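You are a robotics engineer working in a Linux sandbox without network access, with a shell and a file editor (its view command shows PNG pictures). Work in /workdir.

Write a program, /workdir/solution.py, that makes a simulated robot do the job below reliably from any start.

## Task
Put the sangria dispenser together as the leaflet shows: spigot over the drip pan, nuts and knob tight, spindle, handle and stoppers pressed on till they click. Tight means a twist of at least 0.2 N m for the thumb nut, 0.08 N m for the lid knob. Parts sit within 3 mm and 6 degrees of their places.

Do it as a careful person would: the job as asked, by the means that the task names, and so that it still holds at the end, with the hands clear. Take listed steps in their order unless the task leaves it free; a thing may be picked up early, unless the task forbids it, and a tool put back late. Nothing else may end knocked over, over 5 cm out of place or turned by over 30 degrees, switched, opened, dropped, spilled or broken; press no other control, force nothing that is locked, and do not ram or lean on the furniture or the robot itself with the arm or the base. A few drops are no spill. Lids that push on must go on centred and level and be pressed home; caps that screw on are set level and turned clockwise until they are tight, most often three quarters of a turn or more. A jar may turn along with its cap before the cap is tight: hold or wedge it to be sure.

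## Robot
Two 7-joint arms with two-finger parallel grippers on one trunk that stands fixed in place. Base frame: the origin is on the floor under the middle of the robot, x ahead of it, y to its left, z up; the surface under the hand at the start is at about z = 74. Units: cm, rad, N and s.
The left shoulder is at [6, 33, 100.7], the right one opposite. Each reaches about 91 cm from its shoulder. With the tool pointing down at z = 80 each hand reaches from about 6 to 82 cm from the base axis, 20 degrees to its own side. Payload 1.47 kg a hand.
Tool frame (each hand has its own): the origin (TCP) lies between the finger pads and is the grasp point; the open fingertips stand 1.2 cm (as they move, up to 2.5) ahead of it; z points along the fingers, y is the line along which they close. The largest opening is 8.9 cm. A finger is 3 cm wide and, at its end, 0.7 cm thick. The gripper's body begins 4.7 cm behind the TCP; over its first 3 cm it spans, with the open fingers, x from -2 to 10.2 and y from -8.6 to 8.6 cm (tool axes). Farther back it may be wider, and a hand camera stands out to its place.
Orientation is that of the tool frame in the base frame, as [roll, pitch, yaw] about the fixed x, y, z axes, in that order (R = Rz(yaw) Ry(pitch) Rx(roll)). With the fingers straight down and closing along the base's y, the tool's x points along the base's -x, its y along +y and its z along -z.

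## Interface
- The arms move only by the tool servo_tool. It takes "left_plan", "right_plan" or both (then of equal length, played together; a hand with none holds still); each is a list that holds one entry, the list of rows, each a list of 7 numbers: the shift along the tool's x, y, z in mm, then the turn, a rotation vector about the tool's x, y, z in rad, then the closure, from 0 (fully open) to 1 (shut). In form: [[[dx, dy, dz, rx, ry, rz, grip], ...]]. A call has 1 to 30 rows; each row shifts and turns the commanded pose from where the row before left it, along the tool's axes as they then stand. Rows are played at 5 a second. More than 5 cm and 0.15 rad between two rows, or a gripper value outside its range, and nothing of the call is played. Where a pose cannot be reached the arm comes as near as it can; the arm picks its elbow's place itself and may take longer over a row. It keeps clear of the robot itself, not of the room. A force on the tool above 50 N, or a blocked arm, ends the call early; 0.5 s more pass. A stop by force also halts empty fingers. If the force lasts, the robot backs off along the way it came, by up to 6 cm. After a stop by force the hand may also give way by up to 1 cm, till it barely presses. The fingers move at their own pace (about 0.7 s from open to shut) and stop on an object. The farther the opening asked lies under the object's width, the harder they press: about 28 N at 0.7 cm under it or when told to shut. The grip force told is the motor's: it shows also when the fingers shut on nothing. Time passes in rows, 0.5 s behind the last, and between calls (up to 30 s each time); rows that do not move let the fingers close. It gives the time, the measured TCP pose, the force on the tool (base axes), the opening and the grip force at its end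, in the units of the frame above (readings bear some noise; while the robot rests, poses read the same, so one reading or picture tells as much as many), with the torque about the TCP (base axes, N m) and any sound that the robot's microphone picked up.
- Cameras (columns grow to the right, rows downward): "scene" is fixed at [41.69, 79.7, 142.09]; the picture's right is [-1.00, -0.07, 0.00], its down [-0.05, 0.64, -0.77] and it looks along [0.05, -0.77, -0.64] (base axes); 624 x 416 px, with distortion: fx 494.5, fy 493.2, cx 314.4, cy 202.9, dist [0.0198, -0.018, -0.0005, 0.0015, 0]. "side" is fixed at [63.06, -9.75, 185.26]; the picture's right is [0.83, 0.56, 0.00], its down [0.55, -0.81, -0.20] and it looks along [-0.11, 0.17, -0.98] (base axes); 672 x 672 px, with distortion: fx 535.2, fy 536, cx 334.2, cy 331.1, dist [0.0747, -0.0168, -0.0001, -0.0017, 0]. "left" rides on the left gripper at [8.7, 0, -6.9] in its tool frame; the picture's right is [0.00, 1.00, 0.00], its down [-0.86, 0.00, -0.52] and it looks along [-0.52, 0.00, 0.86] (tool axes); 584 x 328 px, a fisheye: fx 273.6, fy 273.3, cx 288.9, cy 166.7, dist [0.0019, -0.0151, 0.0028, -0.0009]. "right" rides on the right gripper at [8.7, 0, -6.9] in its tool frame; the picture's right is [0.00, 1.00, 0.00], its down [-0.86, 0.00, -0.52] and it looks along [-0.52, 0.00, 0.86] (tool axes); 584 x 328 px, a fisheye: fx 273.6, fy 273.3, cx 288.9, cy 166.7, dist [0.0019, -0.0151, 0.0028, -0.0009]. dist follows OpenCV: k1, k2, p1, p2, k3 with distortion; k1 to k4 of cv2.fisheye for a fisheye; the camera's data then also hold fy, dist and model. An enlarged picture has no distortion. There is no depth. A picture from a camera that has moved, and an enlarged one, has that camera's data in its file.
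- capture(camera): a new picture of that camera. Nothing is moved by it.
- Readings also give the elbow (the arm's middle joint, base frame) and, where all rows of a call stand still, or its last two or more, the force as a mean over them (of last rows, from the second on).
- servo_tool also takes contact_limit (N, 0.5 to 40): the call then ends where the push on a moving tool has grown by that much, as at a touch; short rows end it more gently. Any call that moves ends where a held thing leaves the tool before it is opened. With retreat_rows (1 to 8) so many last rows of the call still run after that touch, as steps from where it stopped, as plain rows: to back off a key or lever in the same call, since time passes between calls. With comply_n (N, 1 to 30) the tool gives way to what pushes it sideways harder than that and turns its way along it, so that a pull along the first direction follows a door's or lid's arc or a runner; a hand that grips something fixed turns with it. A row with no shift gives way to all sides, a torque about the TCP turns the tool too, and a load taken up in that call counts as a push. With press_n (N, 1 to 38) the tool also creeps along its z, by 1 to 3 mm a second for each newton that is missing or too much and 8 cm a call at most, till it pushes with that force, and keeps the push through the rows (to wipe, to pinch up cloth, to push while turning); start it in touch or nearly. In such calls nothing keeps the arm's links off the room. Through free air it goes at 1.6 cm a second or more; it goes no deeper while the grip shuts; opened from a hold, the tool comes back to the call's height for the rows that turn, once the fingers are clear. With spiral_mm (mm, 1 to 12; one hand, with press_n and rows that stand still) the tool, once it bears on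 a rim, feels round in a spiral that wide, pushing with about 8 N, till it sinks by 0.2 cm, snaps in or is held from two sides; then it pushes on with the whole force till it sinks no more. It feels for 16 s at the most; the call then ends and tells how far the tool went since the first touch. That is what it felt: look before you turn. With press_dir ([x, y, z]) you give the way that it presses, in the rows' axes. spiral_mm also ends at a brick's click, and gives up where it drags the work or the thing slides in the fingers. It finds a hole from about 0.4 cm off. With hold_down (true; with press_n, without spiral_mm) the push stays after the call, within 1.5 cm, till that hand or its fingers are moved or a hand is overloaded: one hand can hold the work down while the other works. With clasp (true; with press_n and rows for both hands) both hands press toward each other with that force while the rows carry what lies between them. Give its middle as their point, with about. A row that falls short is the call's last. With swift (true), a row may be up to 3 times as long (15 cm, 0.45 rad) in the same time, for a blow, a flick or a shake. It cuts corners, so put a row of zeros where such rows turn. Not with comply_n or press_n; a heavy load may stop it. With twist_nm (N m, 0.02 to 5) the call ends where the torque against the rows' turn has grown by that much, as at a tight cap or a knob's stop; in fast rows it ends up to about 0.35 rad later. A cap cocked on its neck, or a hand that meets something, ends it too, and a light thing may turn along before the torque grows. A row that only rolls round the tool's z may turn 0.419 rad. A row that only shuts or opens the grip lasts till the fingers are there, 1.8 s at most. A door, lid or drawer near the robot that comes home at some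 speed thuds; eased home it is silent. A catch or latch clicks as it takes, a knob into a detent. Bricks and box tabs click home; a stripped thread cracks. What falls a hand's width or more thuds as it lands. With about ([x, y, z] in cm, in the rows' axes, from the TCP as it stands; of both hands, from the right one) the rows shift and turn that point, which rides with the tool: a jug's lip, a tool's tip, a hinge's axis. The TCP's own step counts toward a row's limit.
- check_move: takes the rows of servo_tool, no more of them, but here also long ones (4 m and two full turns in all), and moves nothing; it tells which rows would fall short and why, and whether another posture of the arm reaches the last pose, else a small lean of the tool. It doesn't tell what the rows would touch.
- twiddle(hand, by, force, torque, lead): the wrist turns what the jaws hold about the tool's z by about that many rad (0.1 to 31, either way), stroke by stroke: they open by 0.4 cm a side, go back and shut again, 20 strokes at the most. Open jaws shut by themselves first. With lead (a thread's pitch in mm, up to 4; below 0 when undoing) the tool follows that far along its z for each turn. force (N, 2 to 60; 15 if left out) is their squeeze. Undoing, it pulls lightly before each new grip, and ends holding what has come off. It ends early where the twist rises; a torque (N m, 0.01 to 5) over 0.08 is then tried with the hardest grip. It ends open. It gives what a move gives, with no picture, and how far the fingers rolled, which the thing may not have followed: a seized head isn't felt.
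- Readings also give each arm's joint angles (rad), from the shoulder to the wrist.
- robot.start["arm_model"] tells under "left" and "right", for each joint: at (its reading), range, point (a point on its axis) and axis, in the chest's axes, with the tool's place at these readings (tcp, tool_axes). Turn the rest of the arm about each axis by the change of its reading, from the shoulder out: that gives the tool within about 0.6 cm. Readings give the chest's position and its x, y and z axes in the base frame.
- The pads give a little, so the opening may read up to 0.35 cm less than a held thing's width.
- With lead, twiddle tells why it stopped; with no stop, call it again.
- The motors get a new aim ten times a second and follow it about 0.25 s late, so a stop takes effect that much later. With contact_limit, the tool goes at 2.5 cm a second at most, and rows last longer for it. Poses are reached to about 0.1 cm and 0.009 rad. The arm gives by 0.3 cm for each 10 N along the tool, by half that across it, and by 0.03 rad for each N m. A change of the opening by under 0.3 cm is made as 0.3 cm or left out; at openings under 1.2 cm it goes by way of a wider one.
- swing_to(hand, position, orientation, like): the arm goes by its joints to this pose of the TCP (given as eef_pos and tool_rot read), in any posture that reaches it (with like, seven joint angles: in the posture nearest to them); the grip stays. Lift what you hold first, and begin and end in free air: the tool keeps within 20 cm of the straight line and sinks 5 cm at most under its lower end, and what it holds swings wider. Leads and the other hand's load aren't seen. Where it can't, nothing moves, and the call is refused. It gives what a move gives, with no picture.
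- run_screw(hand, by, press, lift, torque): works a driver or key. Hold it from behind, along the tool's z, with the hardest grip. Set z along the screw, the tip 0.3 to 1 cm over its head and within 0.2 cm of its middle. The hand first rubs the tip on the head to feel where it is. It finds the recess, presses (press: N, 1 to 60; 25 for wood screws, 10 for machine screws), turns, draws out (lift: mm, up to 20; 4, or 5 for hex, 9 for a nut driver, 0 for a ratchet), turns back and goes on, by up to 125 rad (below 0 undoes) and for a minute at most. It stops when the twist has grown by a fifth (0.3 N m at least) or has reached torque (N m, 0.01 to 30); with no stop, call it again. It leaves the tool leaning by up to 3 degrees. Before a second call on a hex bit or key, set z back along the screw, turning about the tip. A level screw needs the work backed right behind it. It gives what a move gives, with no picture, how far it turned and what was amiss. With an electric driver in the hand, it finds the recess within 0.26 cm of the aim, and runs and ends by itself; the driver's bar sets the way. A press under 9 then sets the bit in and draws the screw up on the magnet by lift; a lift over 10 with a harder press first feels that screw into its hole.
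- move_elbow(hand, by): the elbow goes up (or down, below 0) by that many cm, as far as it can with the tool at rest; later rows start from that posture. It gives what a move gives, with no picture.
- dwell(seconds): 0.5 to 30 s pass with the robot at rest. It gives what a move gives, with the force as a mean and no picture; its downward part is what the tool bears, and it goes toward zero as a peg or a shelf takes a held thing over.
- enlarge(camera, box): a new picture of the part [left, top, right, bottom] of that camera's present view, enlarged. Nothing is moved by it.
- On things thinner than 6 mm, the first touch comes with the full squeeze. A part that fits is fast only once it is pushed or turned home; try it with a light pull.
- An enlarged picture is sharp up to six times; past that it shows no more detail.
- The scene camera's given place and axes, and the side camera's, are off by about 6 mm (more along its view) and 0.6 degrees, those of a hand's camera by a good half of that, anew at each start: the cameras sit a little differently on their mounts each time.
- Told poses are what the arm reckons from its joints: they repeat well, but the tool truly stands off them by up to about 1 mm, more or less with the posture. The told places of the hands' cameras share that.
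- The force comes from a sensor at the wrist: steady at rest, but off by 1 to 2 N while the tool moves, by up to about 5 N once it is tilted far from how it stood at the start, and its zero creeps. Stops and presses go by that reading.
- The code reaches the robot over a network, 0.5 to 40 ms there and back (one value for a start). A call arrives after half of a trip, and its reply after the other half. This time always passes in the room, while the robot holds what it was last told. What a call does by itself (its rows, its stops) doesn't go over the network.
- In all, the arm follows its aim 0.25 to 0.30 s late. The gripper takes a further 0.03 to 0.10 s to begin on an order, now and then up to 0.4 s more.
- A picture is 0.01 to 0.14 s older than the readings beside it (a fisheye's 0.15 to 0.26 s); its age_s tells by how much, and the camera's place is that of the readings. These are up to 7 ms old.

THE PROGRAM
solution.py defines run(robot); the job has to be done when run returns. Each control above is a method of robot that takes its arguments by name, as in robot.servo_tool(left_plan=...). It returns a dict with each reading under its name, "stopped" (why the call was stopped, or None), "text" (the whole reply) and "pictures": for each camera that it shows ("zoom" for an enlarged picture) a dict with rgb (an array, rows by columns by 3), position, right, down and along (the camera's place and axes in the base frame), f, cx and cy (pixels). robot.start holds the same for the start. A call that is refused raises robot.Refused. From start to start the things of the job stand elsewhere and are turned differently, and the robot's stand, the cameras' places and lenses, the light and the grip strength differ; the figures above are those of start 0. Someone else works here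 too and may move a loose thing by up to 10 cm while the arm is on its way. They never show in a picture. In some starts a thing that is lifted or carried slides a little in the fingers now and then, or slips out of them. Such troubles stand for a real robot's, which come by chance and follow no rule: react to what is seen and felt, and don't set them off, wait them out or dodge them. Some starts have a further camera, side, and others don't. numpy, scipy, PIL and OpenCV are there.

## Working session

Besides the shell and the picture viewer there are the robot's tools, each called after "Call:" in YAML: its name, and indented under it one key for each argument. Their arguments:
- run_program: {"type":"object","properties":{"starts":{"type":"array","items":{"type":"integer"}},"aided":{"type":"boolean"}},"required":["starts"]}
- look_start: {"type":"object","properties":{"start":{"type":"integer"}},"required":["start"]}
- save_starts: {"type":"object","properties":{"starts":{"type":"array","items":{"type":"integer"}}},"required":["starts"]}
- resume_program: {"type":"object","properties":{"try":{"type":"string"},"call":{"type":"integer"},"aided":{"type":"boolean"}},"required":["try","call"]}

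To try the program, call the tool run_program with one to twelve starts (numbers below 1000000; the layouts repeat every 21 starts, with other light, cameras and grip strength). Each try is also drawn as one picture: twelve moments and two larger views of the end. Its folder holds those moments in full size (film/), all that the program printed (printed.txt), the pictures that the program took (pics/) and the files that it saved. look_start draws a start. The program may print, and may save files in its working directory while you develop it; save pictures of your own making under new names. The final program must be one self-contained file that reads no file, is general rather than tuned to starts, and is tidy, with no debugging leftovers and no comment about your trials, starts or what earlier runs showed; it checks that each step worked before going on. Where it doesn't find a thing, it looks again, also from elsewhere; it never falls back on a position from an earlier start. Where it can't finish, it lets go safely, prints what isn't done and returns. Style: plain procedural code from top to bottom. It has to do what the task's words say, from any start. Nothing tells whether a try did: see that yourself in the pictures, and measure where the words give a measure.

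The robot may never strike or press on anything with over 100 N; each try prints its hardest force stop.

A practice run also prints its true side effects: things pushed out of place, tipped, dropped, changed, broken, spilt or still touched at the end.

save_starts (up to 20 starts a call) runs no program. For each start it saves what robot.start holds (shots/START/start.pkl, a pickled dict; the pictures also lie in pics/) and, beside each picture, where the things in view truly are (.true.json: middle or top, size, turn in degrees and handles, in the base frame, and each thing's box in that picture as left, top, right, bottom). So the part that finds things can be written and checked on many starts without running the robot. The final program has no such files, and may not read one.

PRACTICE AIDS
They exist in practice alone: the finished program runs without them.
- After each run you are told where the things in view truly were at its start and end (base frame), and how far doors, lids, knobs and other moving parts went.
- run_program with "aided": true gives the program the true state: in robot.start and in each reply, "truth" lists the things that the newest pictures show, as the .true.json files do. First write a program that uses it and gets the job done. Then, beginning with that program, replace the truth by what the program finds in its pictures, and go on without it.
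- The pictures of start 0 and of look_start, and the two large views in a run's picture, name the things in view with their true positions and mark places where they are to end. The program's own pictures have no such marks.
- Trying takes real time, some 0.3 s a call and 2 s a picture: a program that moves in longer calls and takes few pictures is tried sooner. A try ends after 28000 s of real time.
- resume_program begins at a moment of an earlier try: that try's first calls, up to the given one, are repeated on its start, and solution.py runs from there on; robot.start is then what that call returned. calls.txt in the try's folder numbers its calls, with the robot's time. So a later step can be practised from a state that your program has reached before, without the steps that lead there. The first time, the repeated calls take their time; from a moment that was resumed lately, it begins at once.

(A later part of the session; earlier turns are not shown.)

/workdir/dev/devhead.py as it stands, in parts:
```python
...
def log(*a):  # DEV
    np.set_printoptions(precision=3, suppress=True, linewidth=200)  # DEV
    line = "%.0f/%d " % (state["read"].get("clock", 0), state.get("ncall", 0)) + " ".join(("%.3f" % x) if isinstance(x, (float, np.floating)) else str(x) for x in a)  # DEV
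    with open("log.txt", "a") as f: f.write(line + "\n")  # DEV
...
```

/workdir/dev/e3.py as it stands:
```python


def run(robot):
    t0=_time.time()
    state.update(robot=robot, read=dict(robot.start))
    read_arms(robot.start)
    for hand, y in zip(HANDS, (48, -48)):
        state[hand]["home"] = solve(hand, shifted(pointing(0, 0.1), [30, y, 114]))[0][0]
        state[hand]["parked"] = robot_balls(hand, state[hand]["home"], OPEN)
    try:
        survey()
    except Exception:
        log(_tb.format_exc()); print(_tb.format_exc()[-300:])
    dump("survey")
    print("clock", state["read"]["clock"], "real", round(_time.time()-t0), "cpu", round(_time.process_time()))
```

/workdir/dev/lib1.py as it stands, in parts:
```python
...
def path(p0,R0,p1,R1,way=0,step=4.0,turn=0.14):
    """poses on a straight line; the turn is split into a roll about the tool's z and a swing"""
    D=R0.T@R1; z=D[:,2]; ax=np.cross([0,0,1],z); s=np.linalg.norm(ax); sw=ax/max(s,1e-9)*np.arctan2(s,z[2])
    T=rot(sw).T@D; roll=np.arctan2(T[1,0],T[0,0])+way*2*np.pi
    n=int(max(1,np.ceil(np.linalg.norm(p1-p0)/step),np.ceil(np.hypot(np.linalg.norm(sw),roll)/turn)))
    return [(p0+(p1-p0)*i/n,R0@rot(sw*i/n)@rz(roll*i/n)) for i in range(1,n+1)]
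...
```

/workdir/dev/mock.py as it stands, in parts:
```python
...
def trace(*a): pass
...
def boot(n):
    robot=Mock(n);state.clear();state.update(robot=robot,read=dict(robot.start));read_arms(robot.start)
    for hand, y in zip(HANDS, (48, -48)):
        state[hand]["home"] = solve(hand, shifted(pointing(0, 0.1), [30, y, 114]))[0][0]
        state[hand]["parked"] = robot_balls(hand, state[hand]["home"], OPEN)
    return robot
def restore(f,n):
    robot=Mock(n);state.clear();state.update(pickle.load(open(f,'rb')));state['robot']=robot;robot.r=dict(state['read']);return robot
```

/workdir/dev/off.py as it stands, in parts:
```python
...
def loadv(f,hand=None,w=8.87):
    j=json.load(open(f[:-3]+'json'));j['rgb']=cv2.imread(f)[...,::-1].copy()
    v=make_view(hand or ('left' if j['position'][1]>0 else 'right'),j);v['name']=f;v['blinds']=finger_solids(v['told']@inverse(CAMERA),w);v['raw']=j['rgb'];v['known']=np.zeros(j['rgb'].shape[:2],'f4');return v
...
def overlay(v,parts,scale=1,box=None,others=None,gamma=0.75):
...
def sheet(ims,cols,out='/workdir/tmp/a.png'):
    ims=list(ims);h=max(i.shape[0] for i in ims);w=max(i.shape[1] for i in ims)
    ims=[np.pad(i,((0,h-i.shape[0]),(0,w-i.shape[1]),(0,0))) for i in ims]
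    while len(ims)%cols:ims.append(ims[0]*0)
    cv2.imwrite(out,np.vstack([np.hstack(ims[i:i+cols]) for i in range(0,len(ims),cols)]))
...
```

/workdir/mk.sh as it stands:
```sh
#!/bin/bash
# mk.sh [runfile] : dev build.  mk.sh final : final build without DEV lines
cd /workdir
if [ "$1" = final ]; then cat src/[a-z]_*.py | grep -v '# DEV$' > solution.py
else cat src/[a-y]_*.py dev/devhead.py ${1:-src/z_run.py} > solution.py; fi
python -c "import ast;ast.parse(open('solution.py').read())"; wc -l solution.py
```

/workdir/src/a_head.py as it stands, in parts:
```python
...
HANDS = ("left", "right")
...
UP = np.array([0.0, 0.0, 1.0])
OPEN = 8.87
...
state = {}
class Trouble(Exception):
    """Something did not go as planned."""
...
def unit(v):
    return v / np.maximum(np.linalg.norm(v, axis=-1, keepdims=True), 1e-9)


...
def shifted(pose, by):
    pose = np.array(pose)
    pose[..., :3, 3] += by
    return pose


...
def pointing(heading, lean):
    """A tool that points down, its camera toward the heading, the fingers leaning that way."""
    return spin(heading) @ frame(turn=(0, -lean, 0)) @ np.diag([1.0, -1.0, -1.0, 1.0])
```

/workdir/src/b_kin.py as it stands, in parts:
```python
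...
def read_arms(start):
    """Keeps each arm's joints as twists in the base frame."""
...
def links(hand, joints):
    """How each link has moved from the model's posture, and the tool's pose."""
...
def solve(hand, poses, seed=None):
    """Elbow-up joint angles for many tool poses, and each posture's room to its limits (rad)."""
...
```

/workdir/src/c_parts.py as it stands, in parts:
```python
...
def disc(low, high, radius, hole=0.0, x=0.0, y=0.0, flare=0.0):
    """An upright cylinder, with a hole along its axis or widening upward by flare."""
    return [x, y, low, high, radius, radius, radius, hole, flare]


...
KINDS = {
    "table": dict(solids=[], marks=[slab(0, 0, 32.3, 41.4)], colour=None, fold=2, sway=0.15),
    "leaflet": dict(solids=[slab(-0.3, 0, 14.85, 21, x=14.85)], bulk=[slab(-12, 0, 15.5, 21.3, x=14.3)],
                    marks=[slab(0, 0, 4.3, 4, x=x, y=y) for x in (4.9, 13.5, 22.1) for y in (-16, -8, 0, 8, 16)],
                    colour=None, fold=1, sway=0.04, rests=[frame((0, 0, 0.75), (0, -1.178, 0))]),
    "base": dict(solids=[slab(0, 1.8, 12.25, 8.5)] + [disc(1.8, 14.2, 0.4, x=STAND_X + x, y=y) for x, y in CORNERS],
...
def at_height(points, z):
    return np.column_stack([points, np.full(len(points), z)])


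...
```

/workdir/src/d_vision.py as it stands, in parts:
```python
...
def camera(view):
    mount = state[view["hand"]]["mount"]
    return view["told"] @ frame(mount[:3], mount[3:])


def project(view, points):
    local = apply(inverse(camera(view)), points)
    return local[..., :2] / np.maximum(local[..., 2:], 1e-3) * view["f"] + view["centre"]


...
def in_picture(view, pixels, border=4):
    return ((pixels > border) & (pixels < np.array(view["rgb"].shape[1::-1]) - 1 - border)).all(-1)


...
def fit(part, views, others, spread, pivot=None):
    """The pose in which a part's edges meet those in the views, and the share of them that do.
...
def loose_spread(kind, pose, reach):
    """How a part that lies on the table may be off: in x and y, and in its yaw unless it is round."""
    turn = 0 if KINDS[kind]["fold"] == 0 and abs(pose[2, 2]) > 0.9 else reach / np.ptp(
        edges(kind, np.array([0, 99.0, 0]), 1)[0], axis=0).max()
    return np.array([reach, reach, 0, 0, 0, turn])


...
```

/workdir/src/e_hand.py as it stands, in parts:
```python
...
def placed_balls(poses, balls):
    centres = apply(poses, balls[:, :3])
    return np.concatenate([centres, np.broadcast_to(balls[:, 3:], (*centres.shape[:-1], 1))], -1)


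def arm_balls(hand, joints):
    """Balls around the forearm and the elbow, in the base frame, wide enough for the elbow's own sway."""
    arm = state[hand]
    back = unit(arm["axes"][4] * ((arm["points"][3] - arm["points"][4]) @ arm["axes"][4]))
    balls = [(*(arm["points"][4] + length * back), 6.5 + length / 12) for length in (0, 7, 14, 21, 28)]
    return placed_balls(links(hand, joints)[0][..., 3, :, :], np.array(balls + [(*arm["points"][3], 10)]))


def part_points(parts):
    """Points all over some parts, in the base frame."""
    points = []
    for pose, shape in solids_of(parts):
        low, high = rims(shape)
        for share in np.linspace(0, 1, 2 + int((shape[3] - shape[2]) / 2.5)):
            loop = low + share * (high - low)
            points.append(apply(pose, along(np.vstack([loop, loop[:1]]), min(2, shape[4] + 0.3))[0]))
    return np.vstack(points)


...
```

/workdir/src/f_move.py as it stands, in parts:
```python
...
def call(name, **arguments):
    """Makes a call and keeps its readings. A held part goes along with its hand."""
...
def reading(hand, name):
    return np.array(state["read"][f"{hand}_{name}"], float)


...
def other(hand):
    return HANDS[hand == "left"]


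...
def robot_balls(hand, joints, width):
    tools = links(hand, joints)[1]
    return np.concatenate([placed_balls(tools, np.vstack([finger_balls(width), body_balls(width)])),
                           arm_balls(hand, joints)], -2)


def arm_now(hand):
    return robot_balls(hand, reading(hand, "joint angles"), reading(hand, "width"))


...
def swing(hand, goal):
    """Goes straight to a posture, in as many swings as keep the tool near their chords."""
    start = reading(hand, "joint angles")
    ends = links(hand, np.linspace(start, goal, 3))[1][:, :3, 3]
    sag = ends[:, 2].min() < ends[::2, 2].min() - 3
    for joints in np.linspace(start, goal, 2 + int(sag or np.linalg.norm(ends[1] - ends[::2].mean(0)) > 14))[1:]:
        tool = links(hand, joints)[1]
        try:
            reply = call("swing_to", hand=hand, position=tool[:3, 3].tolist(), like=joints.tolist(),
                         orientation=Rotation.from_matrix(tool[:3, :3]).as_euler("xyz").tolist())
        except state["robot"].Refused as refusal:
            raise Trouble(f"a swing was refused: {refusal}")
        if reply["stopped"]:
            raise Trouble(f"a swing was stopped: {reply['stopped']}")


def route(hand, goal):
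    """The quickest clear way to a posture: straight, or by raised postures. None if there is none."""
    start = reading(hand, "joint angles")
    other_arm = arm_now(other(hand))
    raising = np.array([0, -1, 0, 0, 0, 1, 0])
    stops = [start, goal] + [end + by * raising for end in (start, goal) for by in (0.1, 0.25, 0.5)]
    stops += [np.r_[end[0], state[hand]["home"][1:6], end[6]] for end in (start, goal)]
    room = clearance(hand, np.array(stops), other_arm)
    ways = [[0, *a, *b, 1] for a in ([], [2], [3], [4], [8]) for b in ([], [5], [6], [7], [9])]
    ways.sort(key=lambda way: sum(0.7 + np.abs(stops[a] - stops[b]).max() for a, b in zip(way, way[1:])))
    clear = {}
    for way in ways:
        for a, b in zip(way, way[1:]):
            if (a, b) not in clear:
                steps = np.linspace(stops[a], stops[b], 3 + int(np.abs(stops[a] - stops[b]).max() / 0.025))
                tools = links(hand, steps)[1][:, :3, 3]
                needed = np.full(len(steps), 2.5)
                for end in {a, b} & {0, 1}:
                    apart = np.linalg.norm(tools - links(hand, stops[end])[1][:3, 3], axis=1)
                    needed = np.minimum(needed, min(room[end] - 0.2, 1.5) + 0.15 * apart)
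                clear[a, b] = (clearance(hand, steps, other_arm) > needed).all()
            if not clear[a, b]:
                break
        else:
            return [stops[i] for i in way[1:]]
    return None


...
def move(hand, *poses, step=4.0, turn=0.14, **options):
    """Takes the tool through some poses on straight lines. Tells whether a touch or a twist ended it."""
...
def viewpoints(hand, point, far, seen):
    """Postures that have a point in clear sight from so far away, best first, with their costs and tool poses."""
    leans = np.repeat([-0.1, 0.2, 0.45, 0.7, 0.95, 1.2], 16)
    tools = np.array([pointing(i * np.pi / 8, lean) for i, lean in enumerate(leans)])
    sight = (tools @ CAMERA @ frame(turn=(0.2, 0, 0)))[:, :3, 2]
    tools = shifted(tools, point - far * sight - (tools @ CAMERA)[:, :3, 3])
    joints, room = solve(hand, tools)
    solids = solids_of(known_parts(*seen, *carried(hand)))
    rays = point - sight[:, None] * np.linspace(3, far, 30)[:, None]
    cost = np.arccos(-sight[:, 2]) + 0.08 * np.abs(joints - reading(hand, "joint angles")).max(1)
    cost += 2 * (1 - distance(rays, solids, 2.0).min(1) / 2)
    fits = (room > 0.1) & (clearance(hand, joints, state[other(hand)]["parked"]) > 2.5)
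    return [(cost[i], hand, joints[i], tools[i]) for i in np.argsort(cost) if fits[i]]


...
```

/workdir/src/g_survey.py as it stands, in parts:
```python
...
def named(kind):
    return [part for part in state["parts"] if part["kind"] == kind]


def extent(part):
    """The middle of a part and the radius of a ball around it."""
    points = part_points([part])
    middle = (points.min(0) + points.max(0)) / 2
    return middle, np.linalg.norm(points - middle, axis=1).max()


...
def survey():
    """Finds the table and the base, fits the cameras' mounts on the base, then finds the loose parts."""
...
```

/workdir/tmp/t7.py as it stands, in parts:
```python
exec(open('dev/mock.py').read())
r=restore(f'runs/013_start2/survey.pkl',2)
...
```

View /workdir/runs/013_start4/film.png

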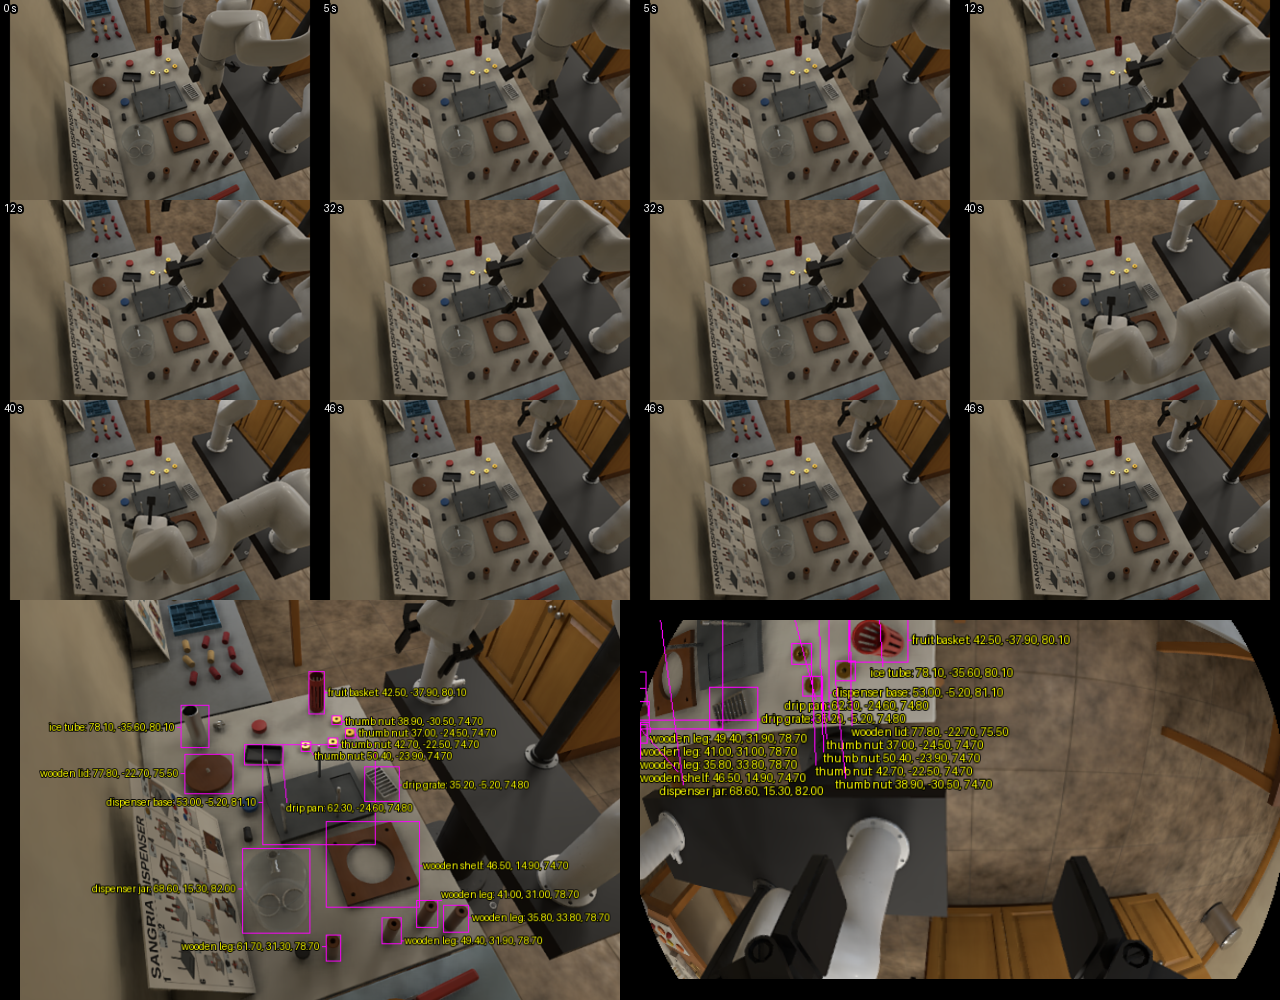

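```bash
cd /workdir && cat > dev/e4.py <<'EOF'


def sw(hand, q, tag):
    q=np.array(q,float);tool=links(hand,q)[1];t=state["read"]["clock"];q0=reading(hand,"joint angles")
    try:
        r=call("swing_to", hand=hand, position=tool[:3, 3].tolist(), like=q.tolist(), orientation=Rotation.from_matrix(tool[:3, :3]).as_euler("xyz").tolist())
        log(tag,"ok",tool[:3,3],"qerr",reading(hand,"joint angles")-q,"dt",state["read"]["clock"]-t,"pred",0.7+np.abs(q-q0).max()/0.89,r["stopped"])
    except state["robot"].Refused as e:
        log(tag,"REFUSED",tool[:3,3],e)
def at(hand,heading,lean,p): return solve(hand,shifted(pointing(heading,lean),p))[0][0]
def run(robot):
    state.update(robot=robot, read=dict(robot.start))
    read_arms(robot.start)
    sw("right",at("right",0,.1,[30,-48,114]),"park")
    A=[1.44,0.07,0,1.731,-0.908,1.738,2.107];B=[1.44,0.32,0,1.731,-0.908,1.488,2.107]
    sw("left",at("left",0,.1,[40,10,114]),"mid")
    sw("left",A,"A");sw("left",B,"B");sw("left",A,"A")
    sw("right",at("right",-1.2,.1,[12,-64,114]),"park far")
    sw("left",B,"B");sw("left",A,"A")
    sw("left",at("left",0,.1,[40,10,114]),"mid")
    for y in (-10,-20,-25,-30):
        sw("left",at("left",-0.8,.1,[42,y,100]),"cross")
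    sw("left",at("left",0,.1,[40,10,114]),"mid")
    sw("left",at("left",0,0,[53,20,95]),"above")
    for z in (88,84,81,79):
        sw("left",at("left",0,0,[57,20,z]),"low")
    sw("left",at("left",0,0,[53,20,98]),"above")
    for z in (92,89,87):
        sw("left",at("left",0,0,[49.4,31.9,z]),"over leg")
    sw("left",at("left",0,0,[49.4,31.9,98]),"up")
EOF
./mk.sh dev/e4.py
```

```text
1049 solution.py
```

Call:
run_program:
  starts: [4]

```text
start 4: the program ran to its end; ended at 34 s after 24 calls; force stops 0; side effects: none; picture: runs/014_start4/film.png
truly, at the start (base frame, cm): dispenser base middle [53.0, -5.2, 81.1], turned -89.0 degrees; wooden leg middle [49.4, 31.9, 78.7], turned 166.0 degrees; wooden leg middle [41.0, 31.0, 78.7], turned -96.0 degrees; wooden leg middle [35.8, 33.8, 78.7], turned 162.0 degrees; wooden leg middle [61.7, 31.3, 78.7], turned 30.0 degrees; wooden shelf middle [46.5, 14.9, 74.7], turned -92.0 degrees; drip pan middle [62.3, -24.6, 74.8], turned -21.0 degrees; drip grate middle [35.2, -5.2, 74.8], turned -80.0 degrees; dispenser jar middle [68.6, 15.3, 82.0], turned -6.0 degrees; ice tube middle [78.1, -35.6, 80.1], turned 9.0 degrees; fruit basket middle [42.5, -37.9, 80.1], turned -38.0 degrees; wooden lid middle [77.8, -22.7, 75.5], turned -72.0 degrees; thumb nut middle [37.0, -24.5, 74.7], turned -71.0 degrees; thumb nut middle [50.4, -23.9, 74.7], turned -91.0 degrees; thumb nut middle [42.7, -22.5, 74.7], turned 22.0 degrees; thumb nut middle [38.9, -30.5, 74.7], turned -147.0 degrees
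truly, at the end (base frame, cm): dispenser base middle [53.0, -5.2, 81.1], turned -89.0 degrees; wooden leg middle [49.4, 31.9, 78.7], turned 166.0 degrees; wooden leg middle [41.0, 31.0, 78.7], turned -96.0 degrees; wooden leg middle [35.8, 33.8, 78.7], turned 162.0 degrees; wooden leg middle [61.7, 31.3, 78.7], turned 30.0 degrees; wooden shelf middle [46.5, 14.9, 74.7], turned -92.0 degrees; drip pan middle [62.3, -24.6, 74.8], turned -21.0 degrees; drip grate middle [35.2, -5.2, 74.8], turned -80.0 degrees; dispenser jar middle [68.5, 15.4, 82.0], turned -5.0 degrees; ice tube middle [78.1, -35.6, 80.1], turned 9.0 degrees; fruit basket middle [42.5, -37.9, 80.1], turned -38.0 degrees; wooden lid middle [77.8, -22.7, 75.5], turned -72.0 degrees; thumb nut middle [37.0, -24.5, 74.7], turned -71.0 degrees; thumb nut middle [50.4, -23.9, 74.7], turned -91.0 degrees; thumb nut middle [42.7, -22.5, 74.7], turned 22.0 degrees; thumb nut middle [38.9, -30.5, 74.7], turned -147.0 degrees
```

```bash
cd /workdir && cat runs/014_start4/log.txt
```

```text
3/1 park ok [ 30. -48. 114.] qerr [-0.003 -0.004  0.002  0.002  0.004 -0.001 -0.   ] dt 3.100 pred 2.980 None
8/2 mid ok [ 40.     10.    113.998] qerr [-0.027 -0.002  0.024  0.001  0.005 -0.002 -0.008] dt 4.400 pred 4.396 None
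10/3 A ok [ 31.497  -6.108 113.176] qerr [-0.21   0.003  0.218 -0.005 -0.01   0.013  0.007] dt 2.400 pred 2.367 None
10/3 B REFUSED [ 31.236 -13.977 100.384] it found no way there; nothing moved
11/4 A ok [ 31.497  -6.108 113.176] qerr [-0.21   0.003  0.22  -0.005 -0.01   0.013  0.005] dt 1.000 pred 0.945 None
11/4 park far REFUSED [ 12. -64. 114.] it found no way there; nothing moved
11/4 B REFUSED [ 31.236 -13.977 100.384] it found no way there; nothing moved
12/5 A ok [ 31.497  -6.108 113.176] qerr [-0.21   0.003  0.22  -0.005 -0.01   0.013  0.005] dt 1.100 pred 0.947 None
14/6 mid ok [ 40.     10.    113.998] qerr [-0.018 -0.002  0.014  0.001  0.007 -0.002 -0.001] dt 2.400 pred 2.364 None
16/7 cross ok [ 42. -10. 100.] qerr [-0.027  0.001  0.03  -0.    -0.008  0.003  0.   ] dt 1.500 pred 1.318 None
17/8 cross ok [ 42. -20. 100.] qerr [-0.046  0.003  0.068 -0.005 -0.035  0.007  0.017] dt 1.300 pred 1.190 None
18/9 cross ok [ 41.988 -24.981  99.99 ] qerr [-0.009  0.003  0.019 -0.005 -0.013  0.004  0.003] dt 1.200 pred 1.089 None
20/10 cross ok [ 40.334 -27.031 100.998] qerr [-0.007 -0.033  0.019  0.06  -0.016 -0.033  0.004] dt 1.200 pred 1.170 None
22/11 mid ok [ 40.     10.    113.998] qerr [-0.018 -0.     0.016  0.     0.003  0.001 -0.001] dt 2.500 pred 2.146 None
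23/12 above ok [52.996 20.001 94.994] qerr [ 0.172  0.001 -0.176  0.003  0.016 -0.001 -0.01 ] dt 1.200 pred 1.175 None
24/13 low ok [57. 20. 88.] qerr [ 0.001  0.002 -0.002 -0.004  0.     0.007  0.   ] dt 1.000 pred 0.929 None
25/14 low ok [56.999 20.    84.   ] qerr [ 0.001  0.003 -0.002 -0.004  0.002  0.004  0.   ] dt 0.900 pred 0.821 None
26/15 low ok [56.998 20.001 81.001] qerr [ 0.     0.003  0.    -0.004  0.     0.003  0.   ] dt 0.900 pred 0.786 None
27/16 low ok [56.996 20.001 79.002] qerr [ 0.001 -0.015 -0.002  0.005 -0.003 -0.009  0.003] dt 0.800 pred 0.756 None
28/17 above ok [52.998 20.001 97.999] qerr [-0.01  -0.001  0.01   0.002 -0.002 -0.003  0.002] dt 1.300 pred 1.219 None
30/18 over leg ok [49.38  31.901 92.007] qerr [ 0.107  0.001 -0.103 -0.004 -0.009  0.003  0.01 ] dt 1.900 pred 1.046 None
32/19 over leg ok [49.4 31.9 89. ] qerr [ 0.105 -0.001 -0.105 -0.    -0.003  0.003  0.003] dt 1.700 pred 0.821 None
33/20 over leg ok [49.399 31.9   86.999] qerr [ 0.103 -0.    -0.105 -0.001  0.002  0.003 -0.002] dt 0.900 pred 0.818 None
34/21 up ok [49.4 31.9 98. ] qerr [ 0.101 -0.002 -0.096  0.    -0.014 -0.     0.013] dt 1.100 pred 1.060 None
```

```bash
cd /workdir && python - <<'EOF'
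s=open('/workdir/src/e_hand.py').read()
old=s[s.index("def arm_balls"):s.index("def part_points")]
new='''def arm_balls(hand, joints):
    """Balls around the forearm and the elbow, in the base frame, wide enough for the elbow's own sway."""
    arm = state[hand]
    back = unit(arm["axes"][4] * ((arm["points"][3] - arm["points"][4]) @ arm["axes"][4]))
    balls = [(*(arm["points"][4] + length * back), 6.5 + length / 12) for length in (0, 7, 14, 21, 28)]
    return placed_balls(links(hand, joints)[0][..., 3, :, :], np.array(balls + [(*arm["points"][3], 10)]))


def shoulder_balls(hand, joints):
    """Balls around an arm's column and upper arm."""
    shoulder, elbow = state[hand]["points"][0], arm_balls(hand, joints)[-1, :3]
    return at_height(np.vstack([np.linspace(shoulder - 20 * UP, shoulder, 3), np.linspace(shoulder, elbow, 4)]), 11)


'''
s=s.replace(old,new)
open('/workdir/src/e_hand.py','w').write(s)
s=open('/workdir/src/f_move.py').read()
s=s.replace('''def arm_now(hand):
    return robot_balls(hand, reading(hand, "joint angles"), reading(hand, "width"))
''','''def whole_arm(hand, joints):
    """Balls around all of an arm and the trunk, as the other arm has to keep clear of them."""
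    trunk = [(0, 0, z, 8) for z in range(90, 150, 10)]
    return np.vstack([robot_balls(hand, joints, reading(hand, "width")) + [0, 0, 0, 1], shoulder_balls(hand, joints), trunk])
''')
s=s.replace('other_arm = arm_now(other(hand))','other_arm = whole_arm(other(hand), reading(other(hand), "joint angles"))')
s=s.replace('''        except state["robot"].Refused as refusal:
            raise Trouble(f"a swing was refused: {refusal}")
        if reply["stopped"]:
''','''        except state["robot"].Refused:
            log("swing refused", hand, start, joints)  # DEV
            move(hand, *links(hand, np.linspace(reading(hand, "joint angles"), joints, 12))[1][1:])
            continue
        if reply["stopped"]:
''')
s=s.replace('state[other(hand)]["parked"]','whole_arm(other(hand), state[other(hand)]["home"])')
open('/workdir/src/f_move.py','w').write(s)
for f in ('dev/e3.py','dev/mock.py'):
    s=open(f).read()
    s=s.replace('''        state[hand]["parked"] = robot_balls(hand, state[hand]["home"], OPEN)\n''','')
    open(f,'w').write(s)
EOF
cat >> dev/mock.py <<'EOF'
def shots(run):
    """call number -> view, from a run's trace"""
    out={}
    for l in open(run+'/trace.txt'):
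        t=l.split()
        if t[2]=='enlar':
            f=f'{run}/pics/{int(t[0]):03d}_zoom.png'
            out[int(t[0])]=(f,'left' if t[3]=='l' else 'right',float(l.split(' w')[-1].split()[0]))
    return out
def confirms(run,kind):
    sh=shots(run);res=[]
    for l in open(run+'/log.txt'):
        if ' confirm '+kind in l:
            c=int(l.split()[0].split('/')[1]);res.append([loadv(*sh[k]) for k in sorted(k for k in sh if k<=c)[-2:]])
    return res
def crop(v,p,size=300,r=None,draw=True):
    m,rad=extent(p);c=project(v,m[None])[0];h=int((r or rad*1.25)*v['f']/np.linalg.norm(camera(v)[:3,3]-m));c=np.clip(c,h,583-h).astype(int)
    return overlay(v,[p] if draw else [],size/(2*h),[c[0]-h,c[1]-h,c[0]+h,c[1]+h])[:size,:size]
EOF
cat > tmp/t8.py <<'EOF'
exec(open('dev/mock.py').read())
kind=sys.argv[1];ims=[]
for n in map(int,sys.argv[2:]):
    run=f'runs/013_start{n}';restore(run+'/survey.pkl',n)
    for V in confirms(run,kind)[:1]:
        p=[p for p in named(kind) if in_picture(V[0],project(V[0],p['pose'][:3,3]),150)][0]
        p['pose'],q=fit(p,V,[],loose_spread(kind,p['pose'],0.3));print(n,q)
        ims+=[crop(v,p,330) for v in V]
sheet(ims,4)
EOF
ls runs/013_start0/pics | head -30 | tr '\n' ' '; python tmp/t8.py spindle 0 1 3 6 7 9
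```

```text
000_left.json 000_left.png 000_right.json 000_right.png 000_scene.json 000_scene.png 000_side.json 000_side.png 004_zoom.json 004_zoom.png 005_zoom.json 005_zoom.png 008_zoom.json 008_zoom.png 009_zoom.json 009_zoom.png 013_zoom.json 013_zoom.png 014_zoom.json 014_zoom.png 018_zoom.json 018_zoom.png 019_zoom.json 019_zoom.png 024_zoom.json 024_zoom.png 028_zoom.json 028_zoom.png 033_zoom.json 033_zoom.png Traceback (most recent call last):
  File "/workdir/tmp/t8.py", line 5, in <module>
    for V in confirms(run,kind)[:1]:
             ~~~~~~~~^^^^^^^^^^
  File "<string>", line 36, in confirms
  File "<string>", line 11, in loadv
FileNotFoundError: [Errno 2] No such file or directory: 'runs/013_start0/pics/055_zoom.json'
```

View /workdir/tmp/a.png

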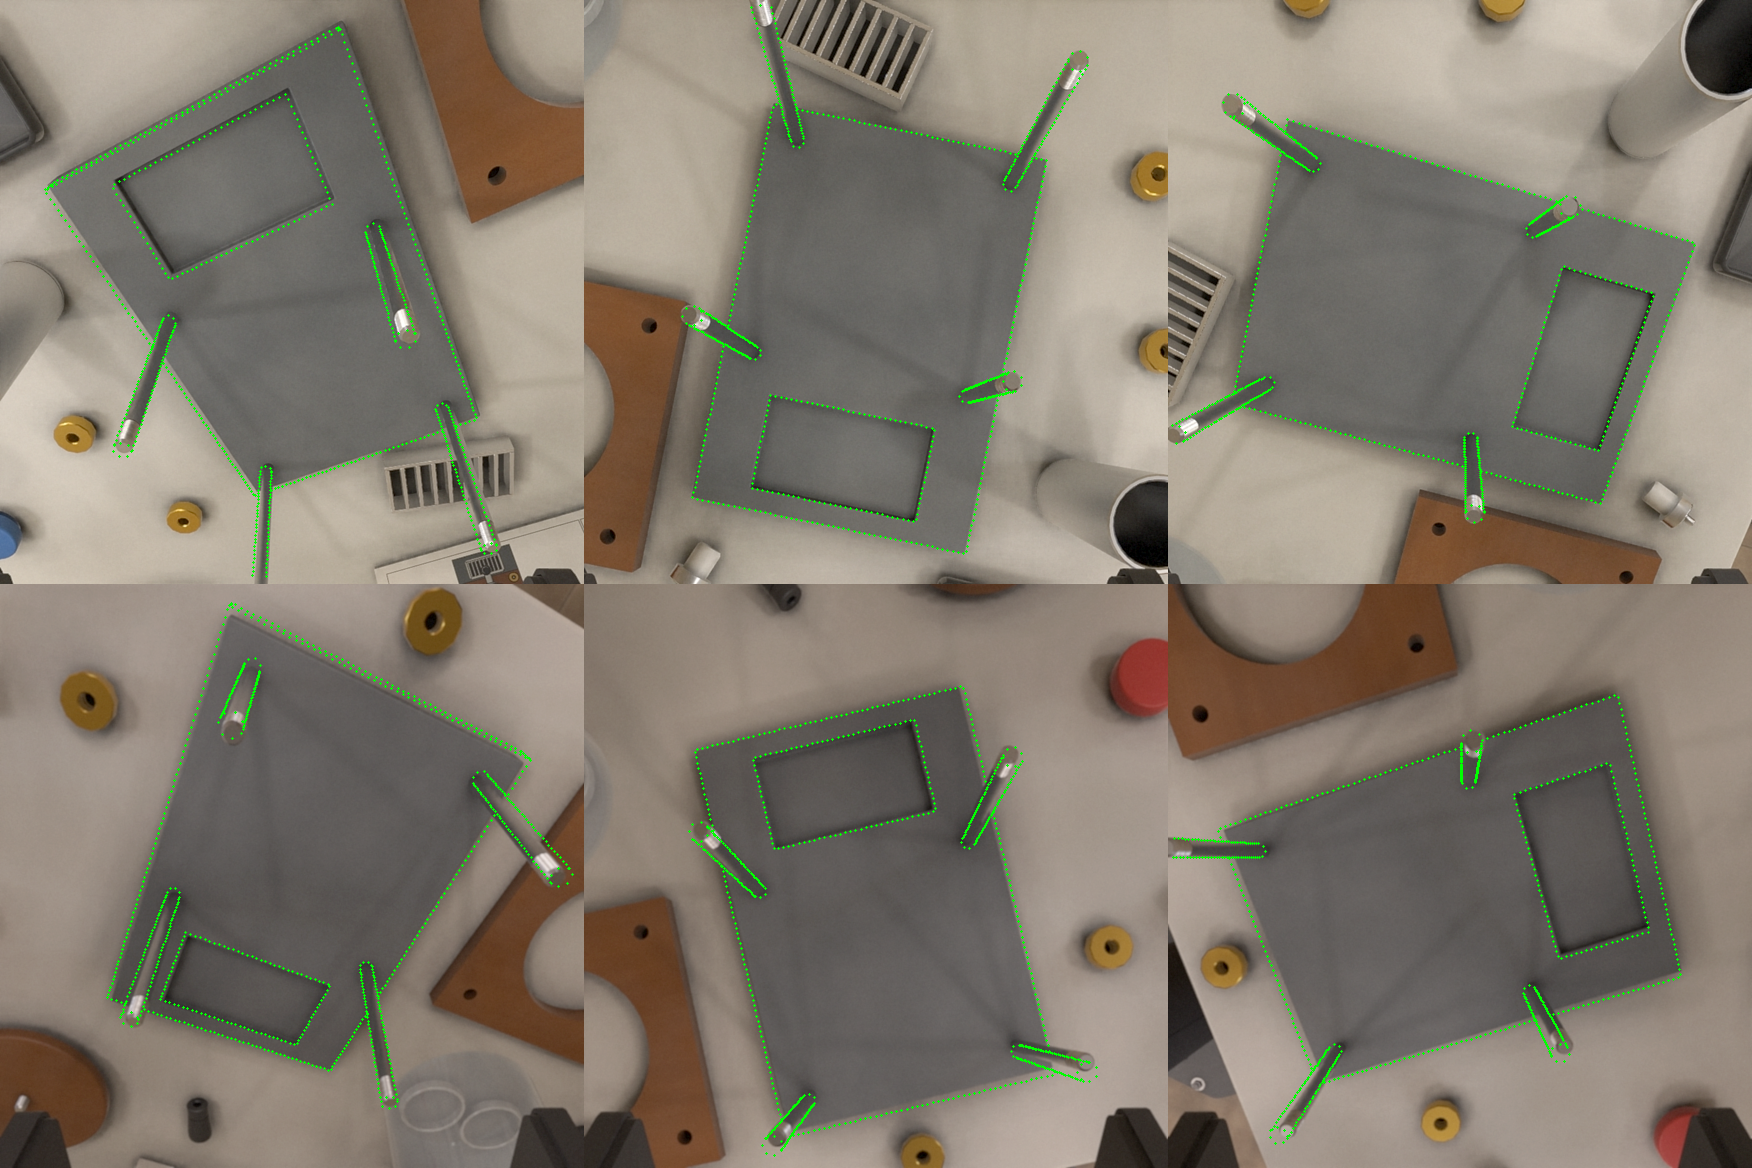

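```bash
cd /workdir && python - <<'EOF'
s=open('/workdir/dev/mock.py').read()
s=s.replace("""    out={}
    for l in open(run+'/trace.txt'):""","""    out={};fs=sorted(glob.glob(run+'/pics/*_zoom.png'),key=lambda f:int(os.path.basename(f).split('_')[0]))
    n=sum(l.split()[2]=='enlar' for l in open(run+'/trace.txt'));fs=fs[-n:]
    for l in open(run+'/trace.txt'):""").replace("""f=f'{run}/pics/{int(t[0]):03d}_zoom.png'""","f=fs[len(out)]")
open('/workdir/dev/mock.py','w').write(s)
EOF
python tmp/t8.py spindle 0 1 3 6 7 9
```

```text
0 0.49046822626790454
1 0.507195560568032
3 0.47415763061370214
6 0.548843636574233
7 0.5410658723489995
9 0.5856242156642243
```

View /workdir/tmp/a.png

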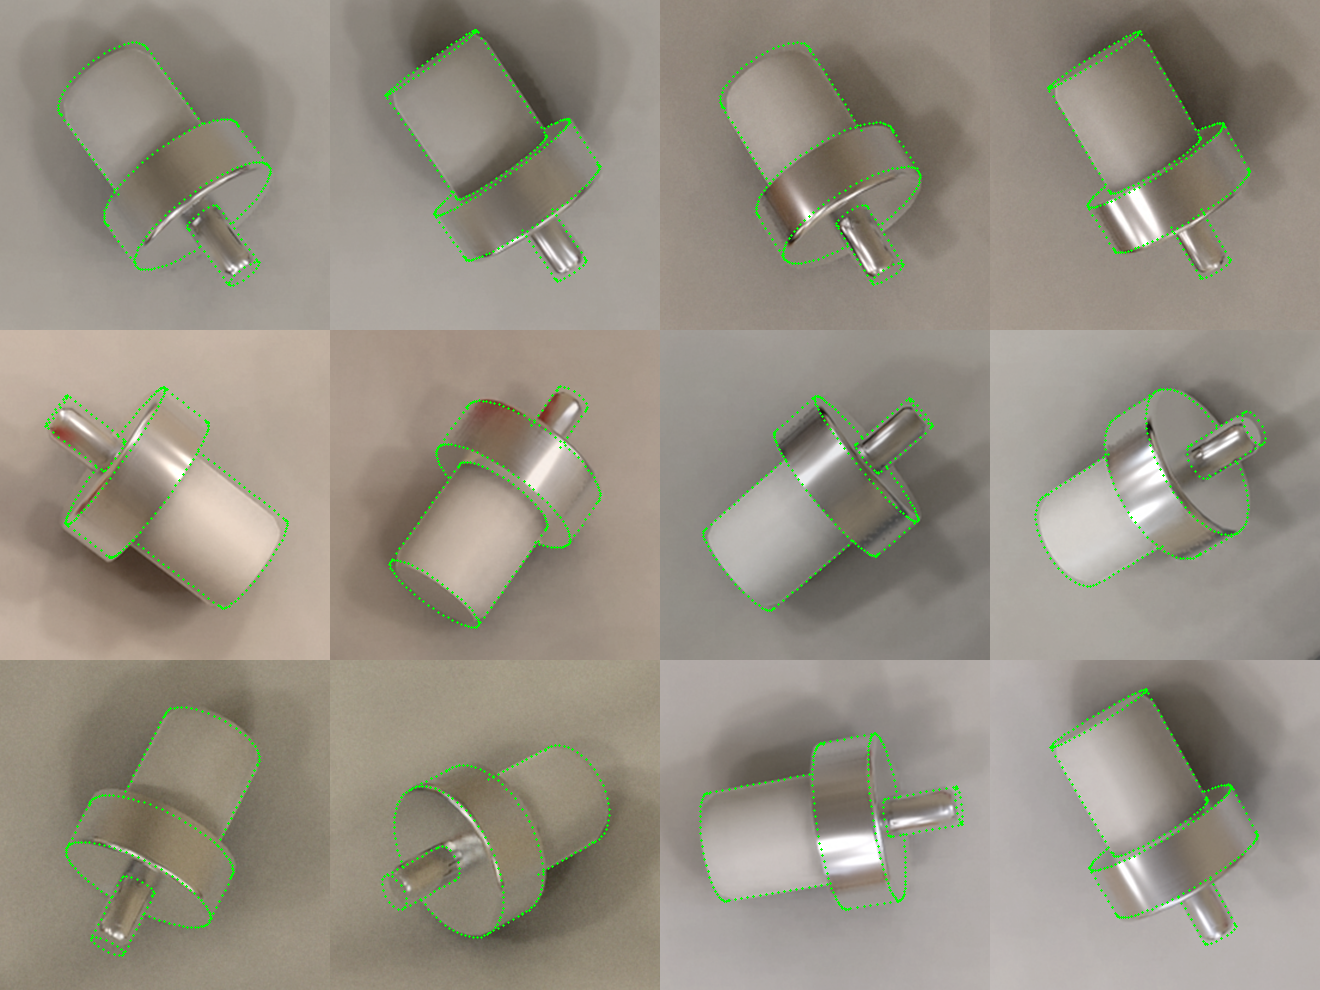

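```bash
cd /workdir && cat > tmp/t9.py <<'EOF'
exec(open('dev/mock.py').read())
import copy
kind=sys.argv[1];data=[]
for n in map(int,sys.argv[2:]):
    run=f'runs/013_start{n}';restore(run+'/survey.pkl',n)
    for V in confirms(run,kind)[:1]:
        p=[p for p in named(kind) if in_picture(V[0],project(V[0],p['pose'][:3,3]),100)][0]
        data.append((p,V,{h:dict(state[h]) for h in HANDS}))
MODELS={'spindle':(lambda a:[disc(a[0],1.8,a[1]),disc(1.8,a[2],a[3]),disc(a[2],a[4],a[5])],[0,0.8,2.6,1.2,3.6,0.25]),
 'handle':(lambda a:[disc(0,a[0],a[1]),disc(a[0],a[2],a[3],flare=a[4])],[1.0,0.9,3.6,0.9,0.15])}
mk,a=MODELS[kind];a=np.array(a,float)
def ev(a,keep=False):
    KINDS[kind]['solids']=mk(a);qs=[]
    for p,V,arms in data:
        state.update(arms)
        T,q=fit(p,V,[],[.1,.1,.1,.02,.02,.02]);qs.append(q)
        if keep:p['pose']=T;print(T[2,3]-74,T[2,2],q)
    return np.mean(qs)
ev(a,True);best=ev(a)
for d in (0.05,0.025):
    for i in range(len(a)):
        for s in (1,-1):
            while True:
                b=a.copy();b[i]+=s*d;q=ev(b)
                if q>best+0.002:a,best=b,q
                else:break
    print(a,best)
ev(a,True)
ims=[]
for p,V,arms in data:
    state.update(arms);ims+=[crop(v,p,330) for v in V]
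sheet(ims[:8],4)
EOF
python tmp/t9.py spindle 0 1 3 6 7 8 9 | tail -9 & python tmp/t9.py handle 0 1 3 6 7 8 9 | tail -9; wait; python tmp/t8.py handle 0 1 3 6
```

```text
[1.   0.9  3.6  0.9  0.15] 0.6094591253229742
[1.    0.875 3.6   0.9   0.15 ] 0.6271572872539165
0.8659165825877295 0.052958862657560425 0.6553829184039532
0.9035868479797529 0.07636056274228724 0.6590127933296483
0.7862506794320865 0.08172007921939377 0.5864024903665888
0.8842226240522706 0.057074239662636014 0.6511698018138093
0.9606256509823652 0.04487444108242088 0.5739469578119862
0.9234013743870833 0.08943465362098688 0.6313762871532849
0.8621914190298128 0.05479767009748974 0.632809761898145
[0.   0.8  2.65 1.2  3.6  0.2 ] 0.6247604104080544
[0.    0.8   2.65  1.2   3.6   0.225] 0.6298618885557764
0.6456582278658374 0.2517995911908249 0.6336119811135775
0.6101850493549676 0.24691914157335987 0.6721737825316998
0.6039885404354663 0.24205784731817886 0.5606926106218053
0.7193328673895962 0.2598027163142354 0.6645561869138531
0.6910593899511781 0.255443719788275 0.6481512765286843
0.676924623228004 0.2440604344049874 0.5714488400263273
0.7548102561379579 0.249188140644633 0.6583985421544872
0 0.5979841647872457Traceback (most recent call last):
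  File "/workdir/tmp/t8.py", line 6, in <module>
    p=[p for p in named(kind) if in_picture(V[0],project(V[0],p['pose'][:3,3]),150)][0]
      ~~~~~~~~~~~~~~~~~~~~~~~~~~~~~~~~~~~~~~~~~~~~~~~~~~~~~~~~~~~~~~~~~~~~~~~~~~~~~~^^^
IndexError: list index out of range
```

View /workdir/tmp/a.png

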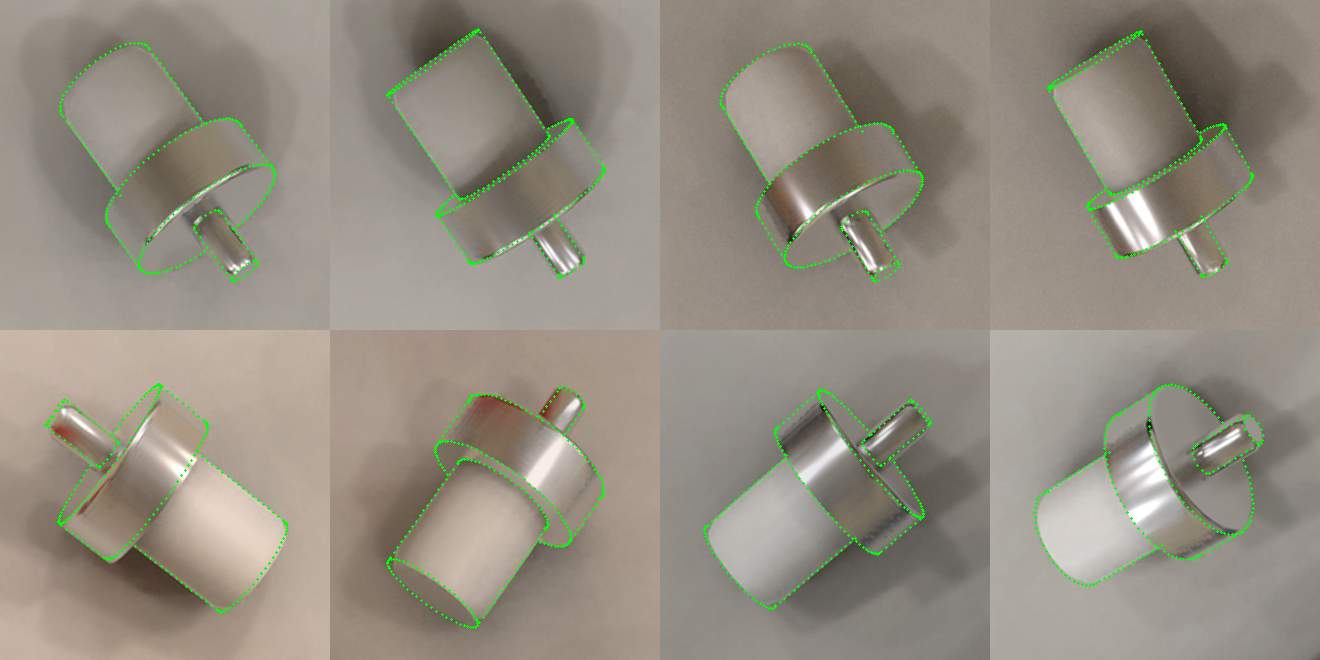

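```bash
cd /workdir && sed -i 's/,150)\]/,60)]/' tmp/t8.py && python tmp/t8.py handle 0 1 3 6
```

```text
0 0.5979841647872457
1 0.5835720310715451
3 0.5184272346425306
6 0.5979373423102483
```

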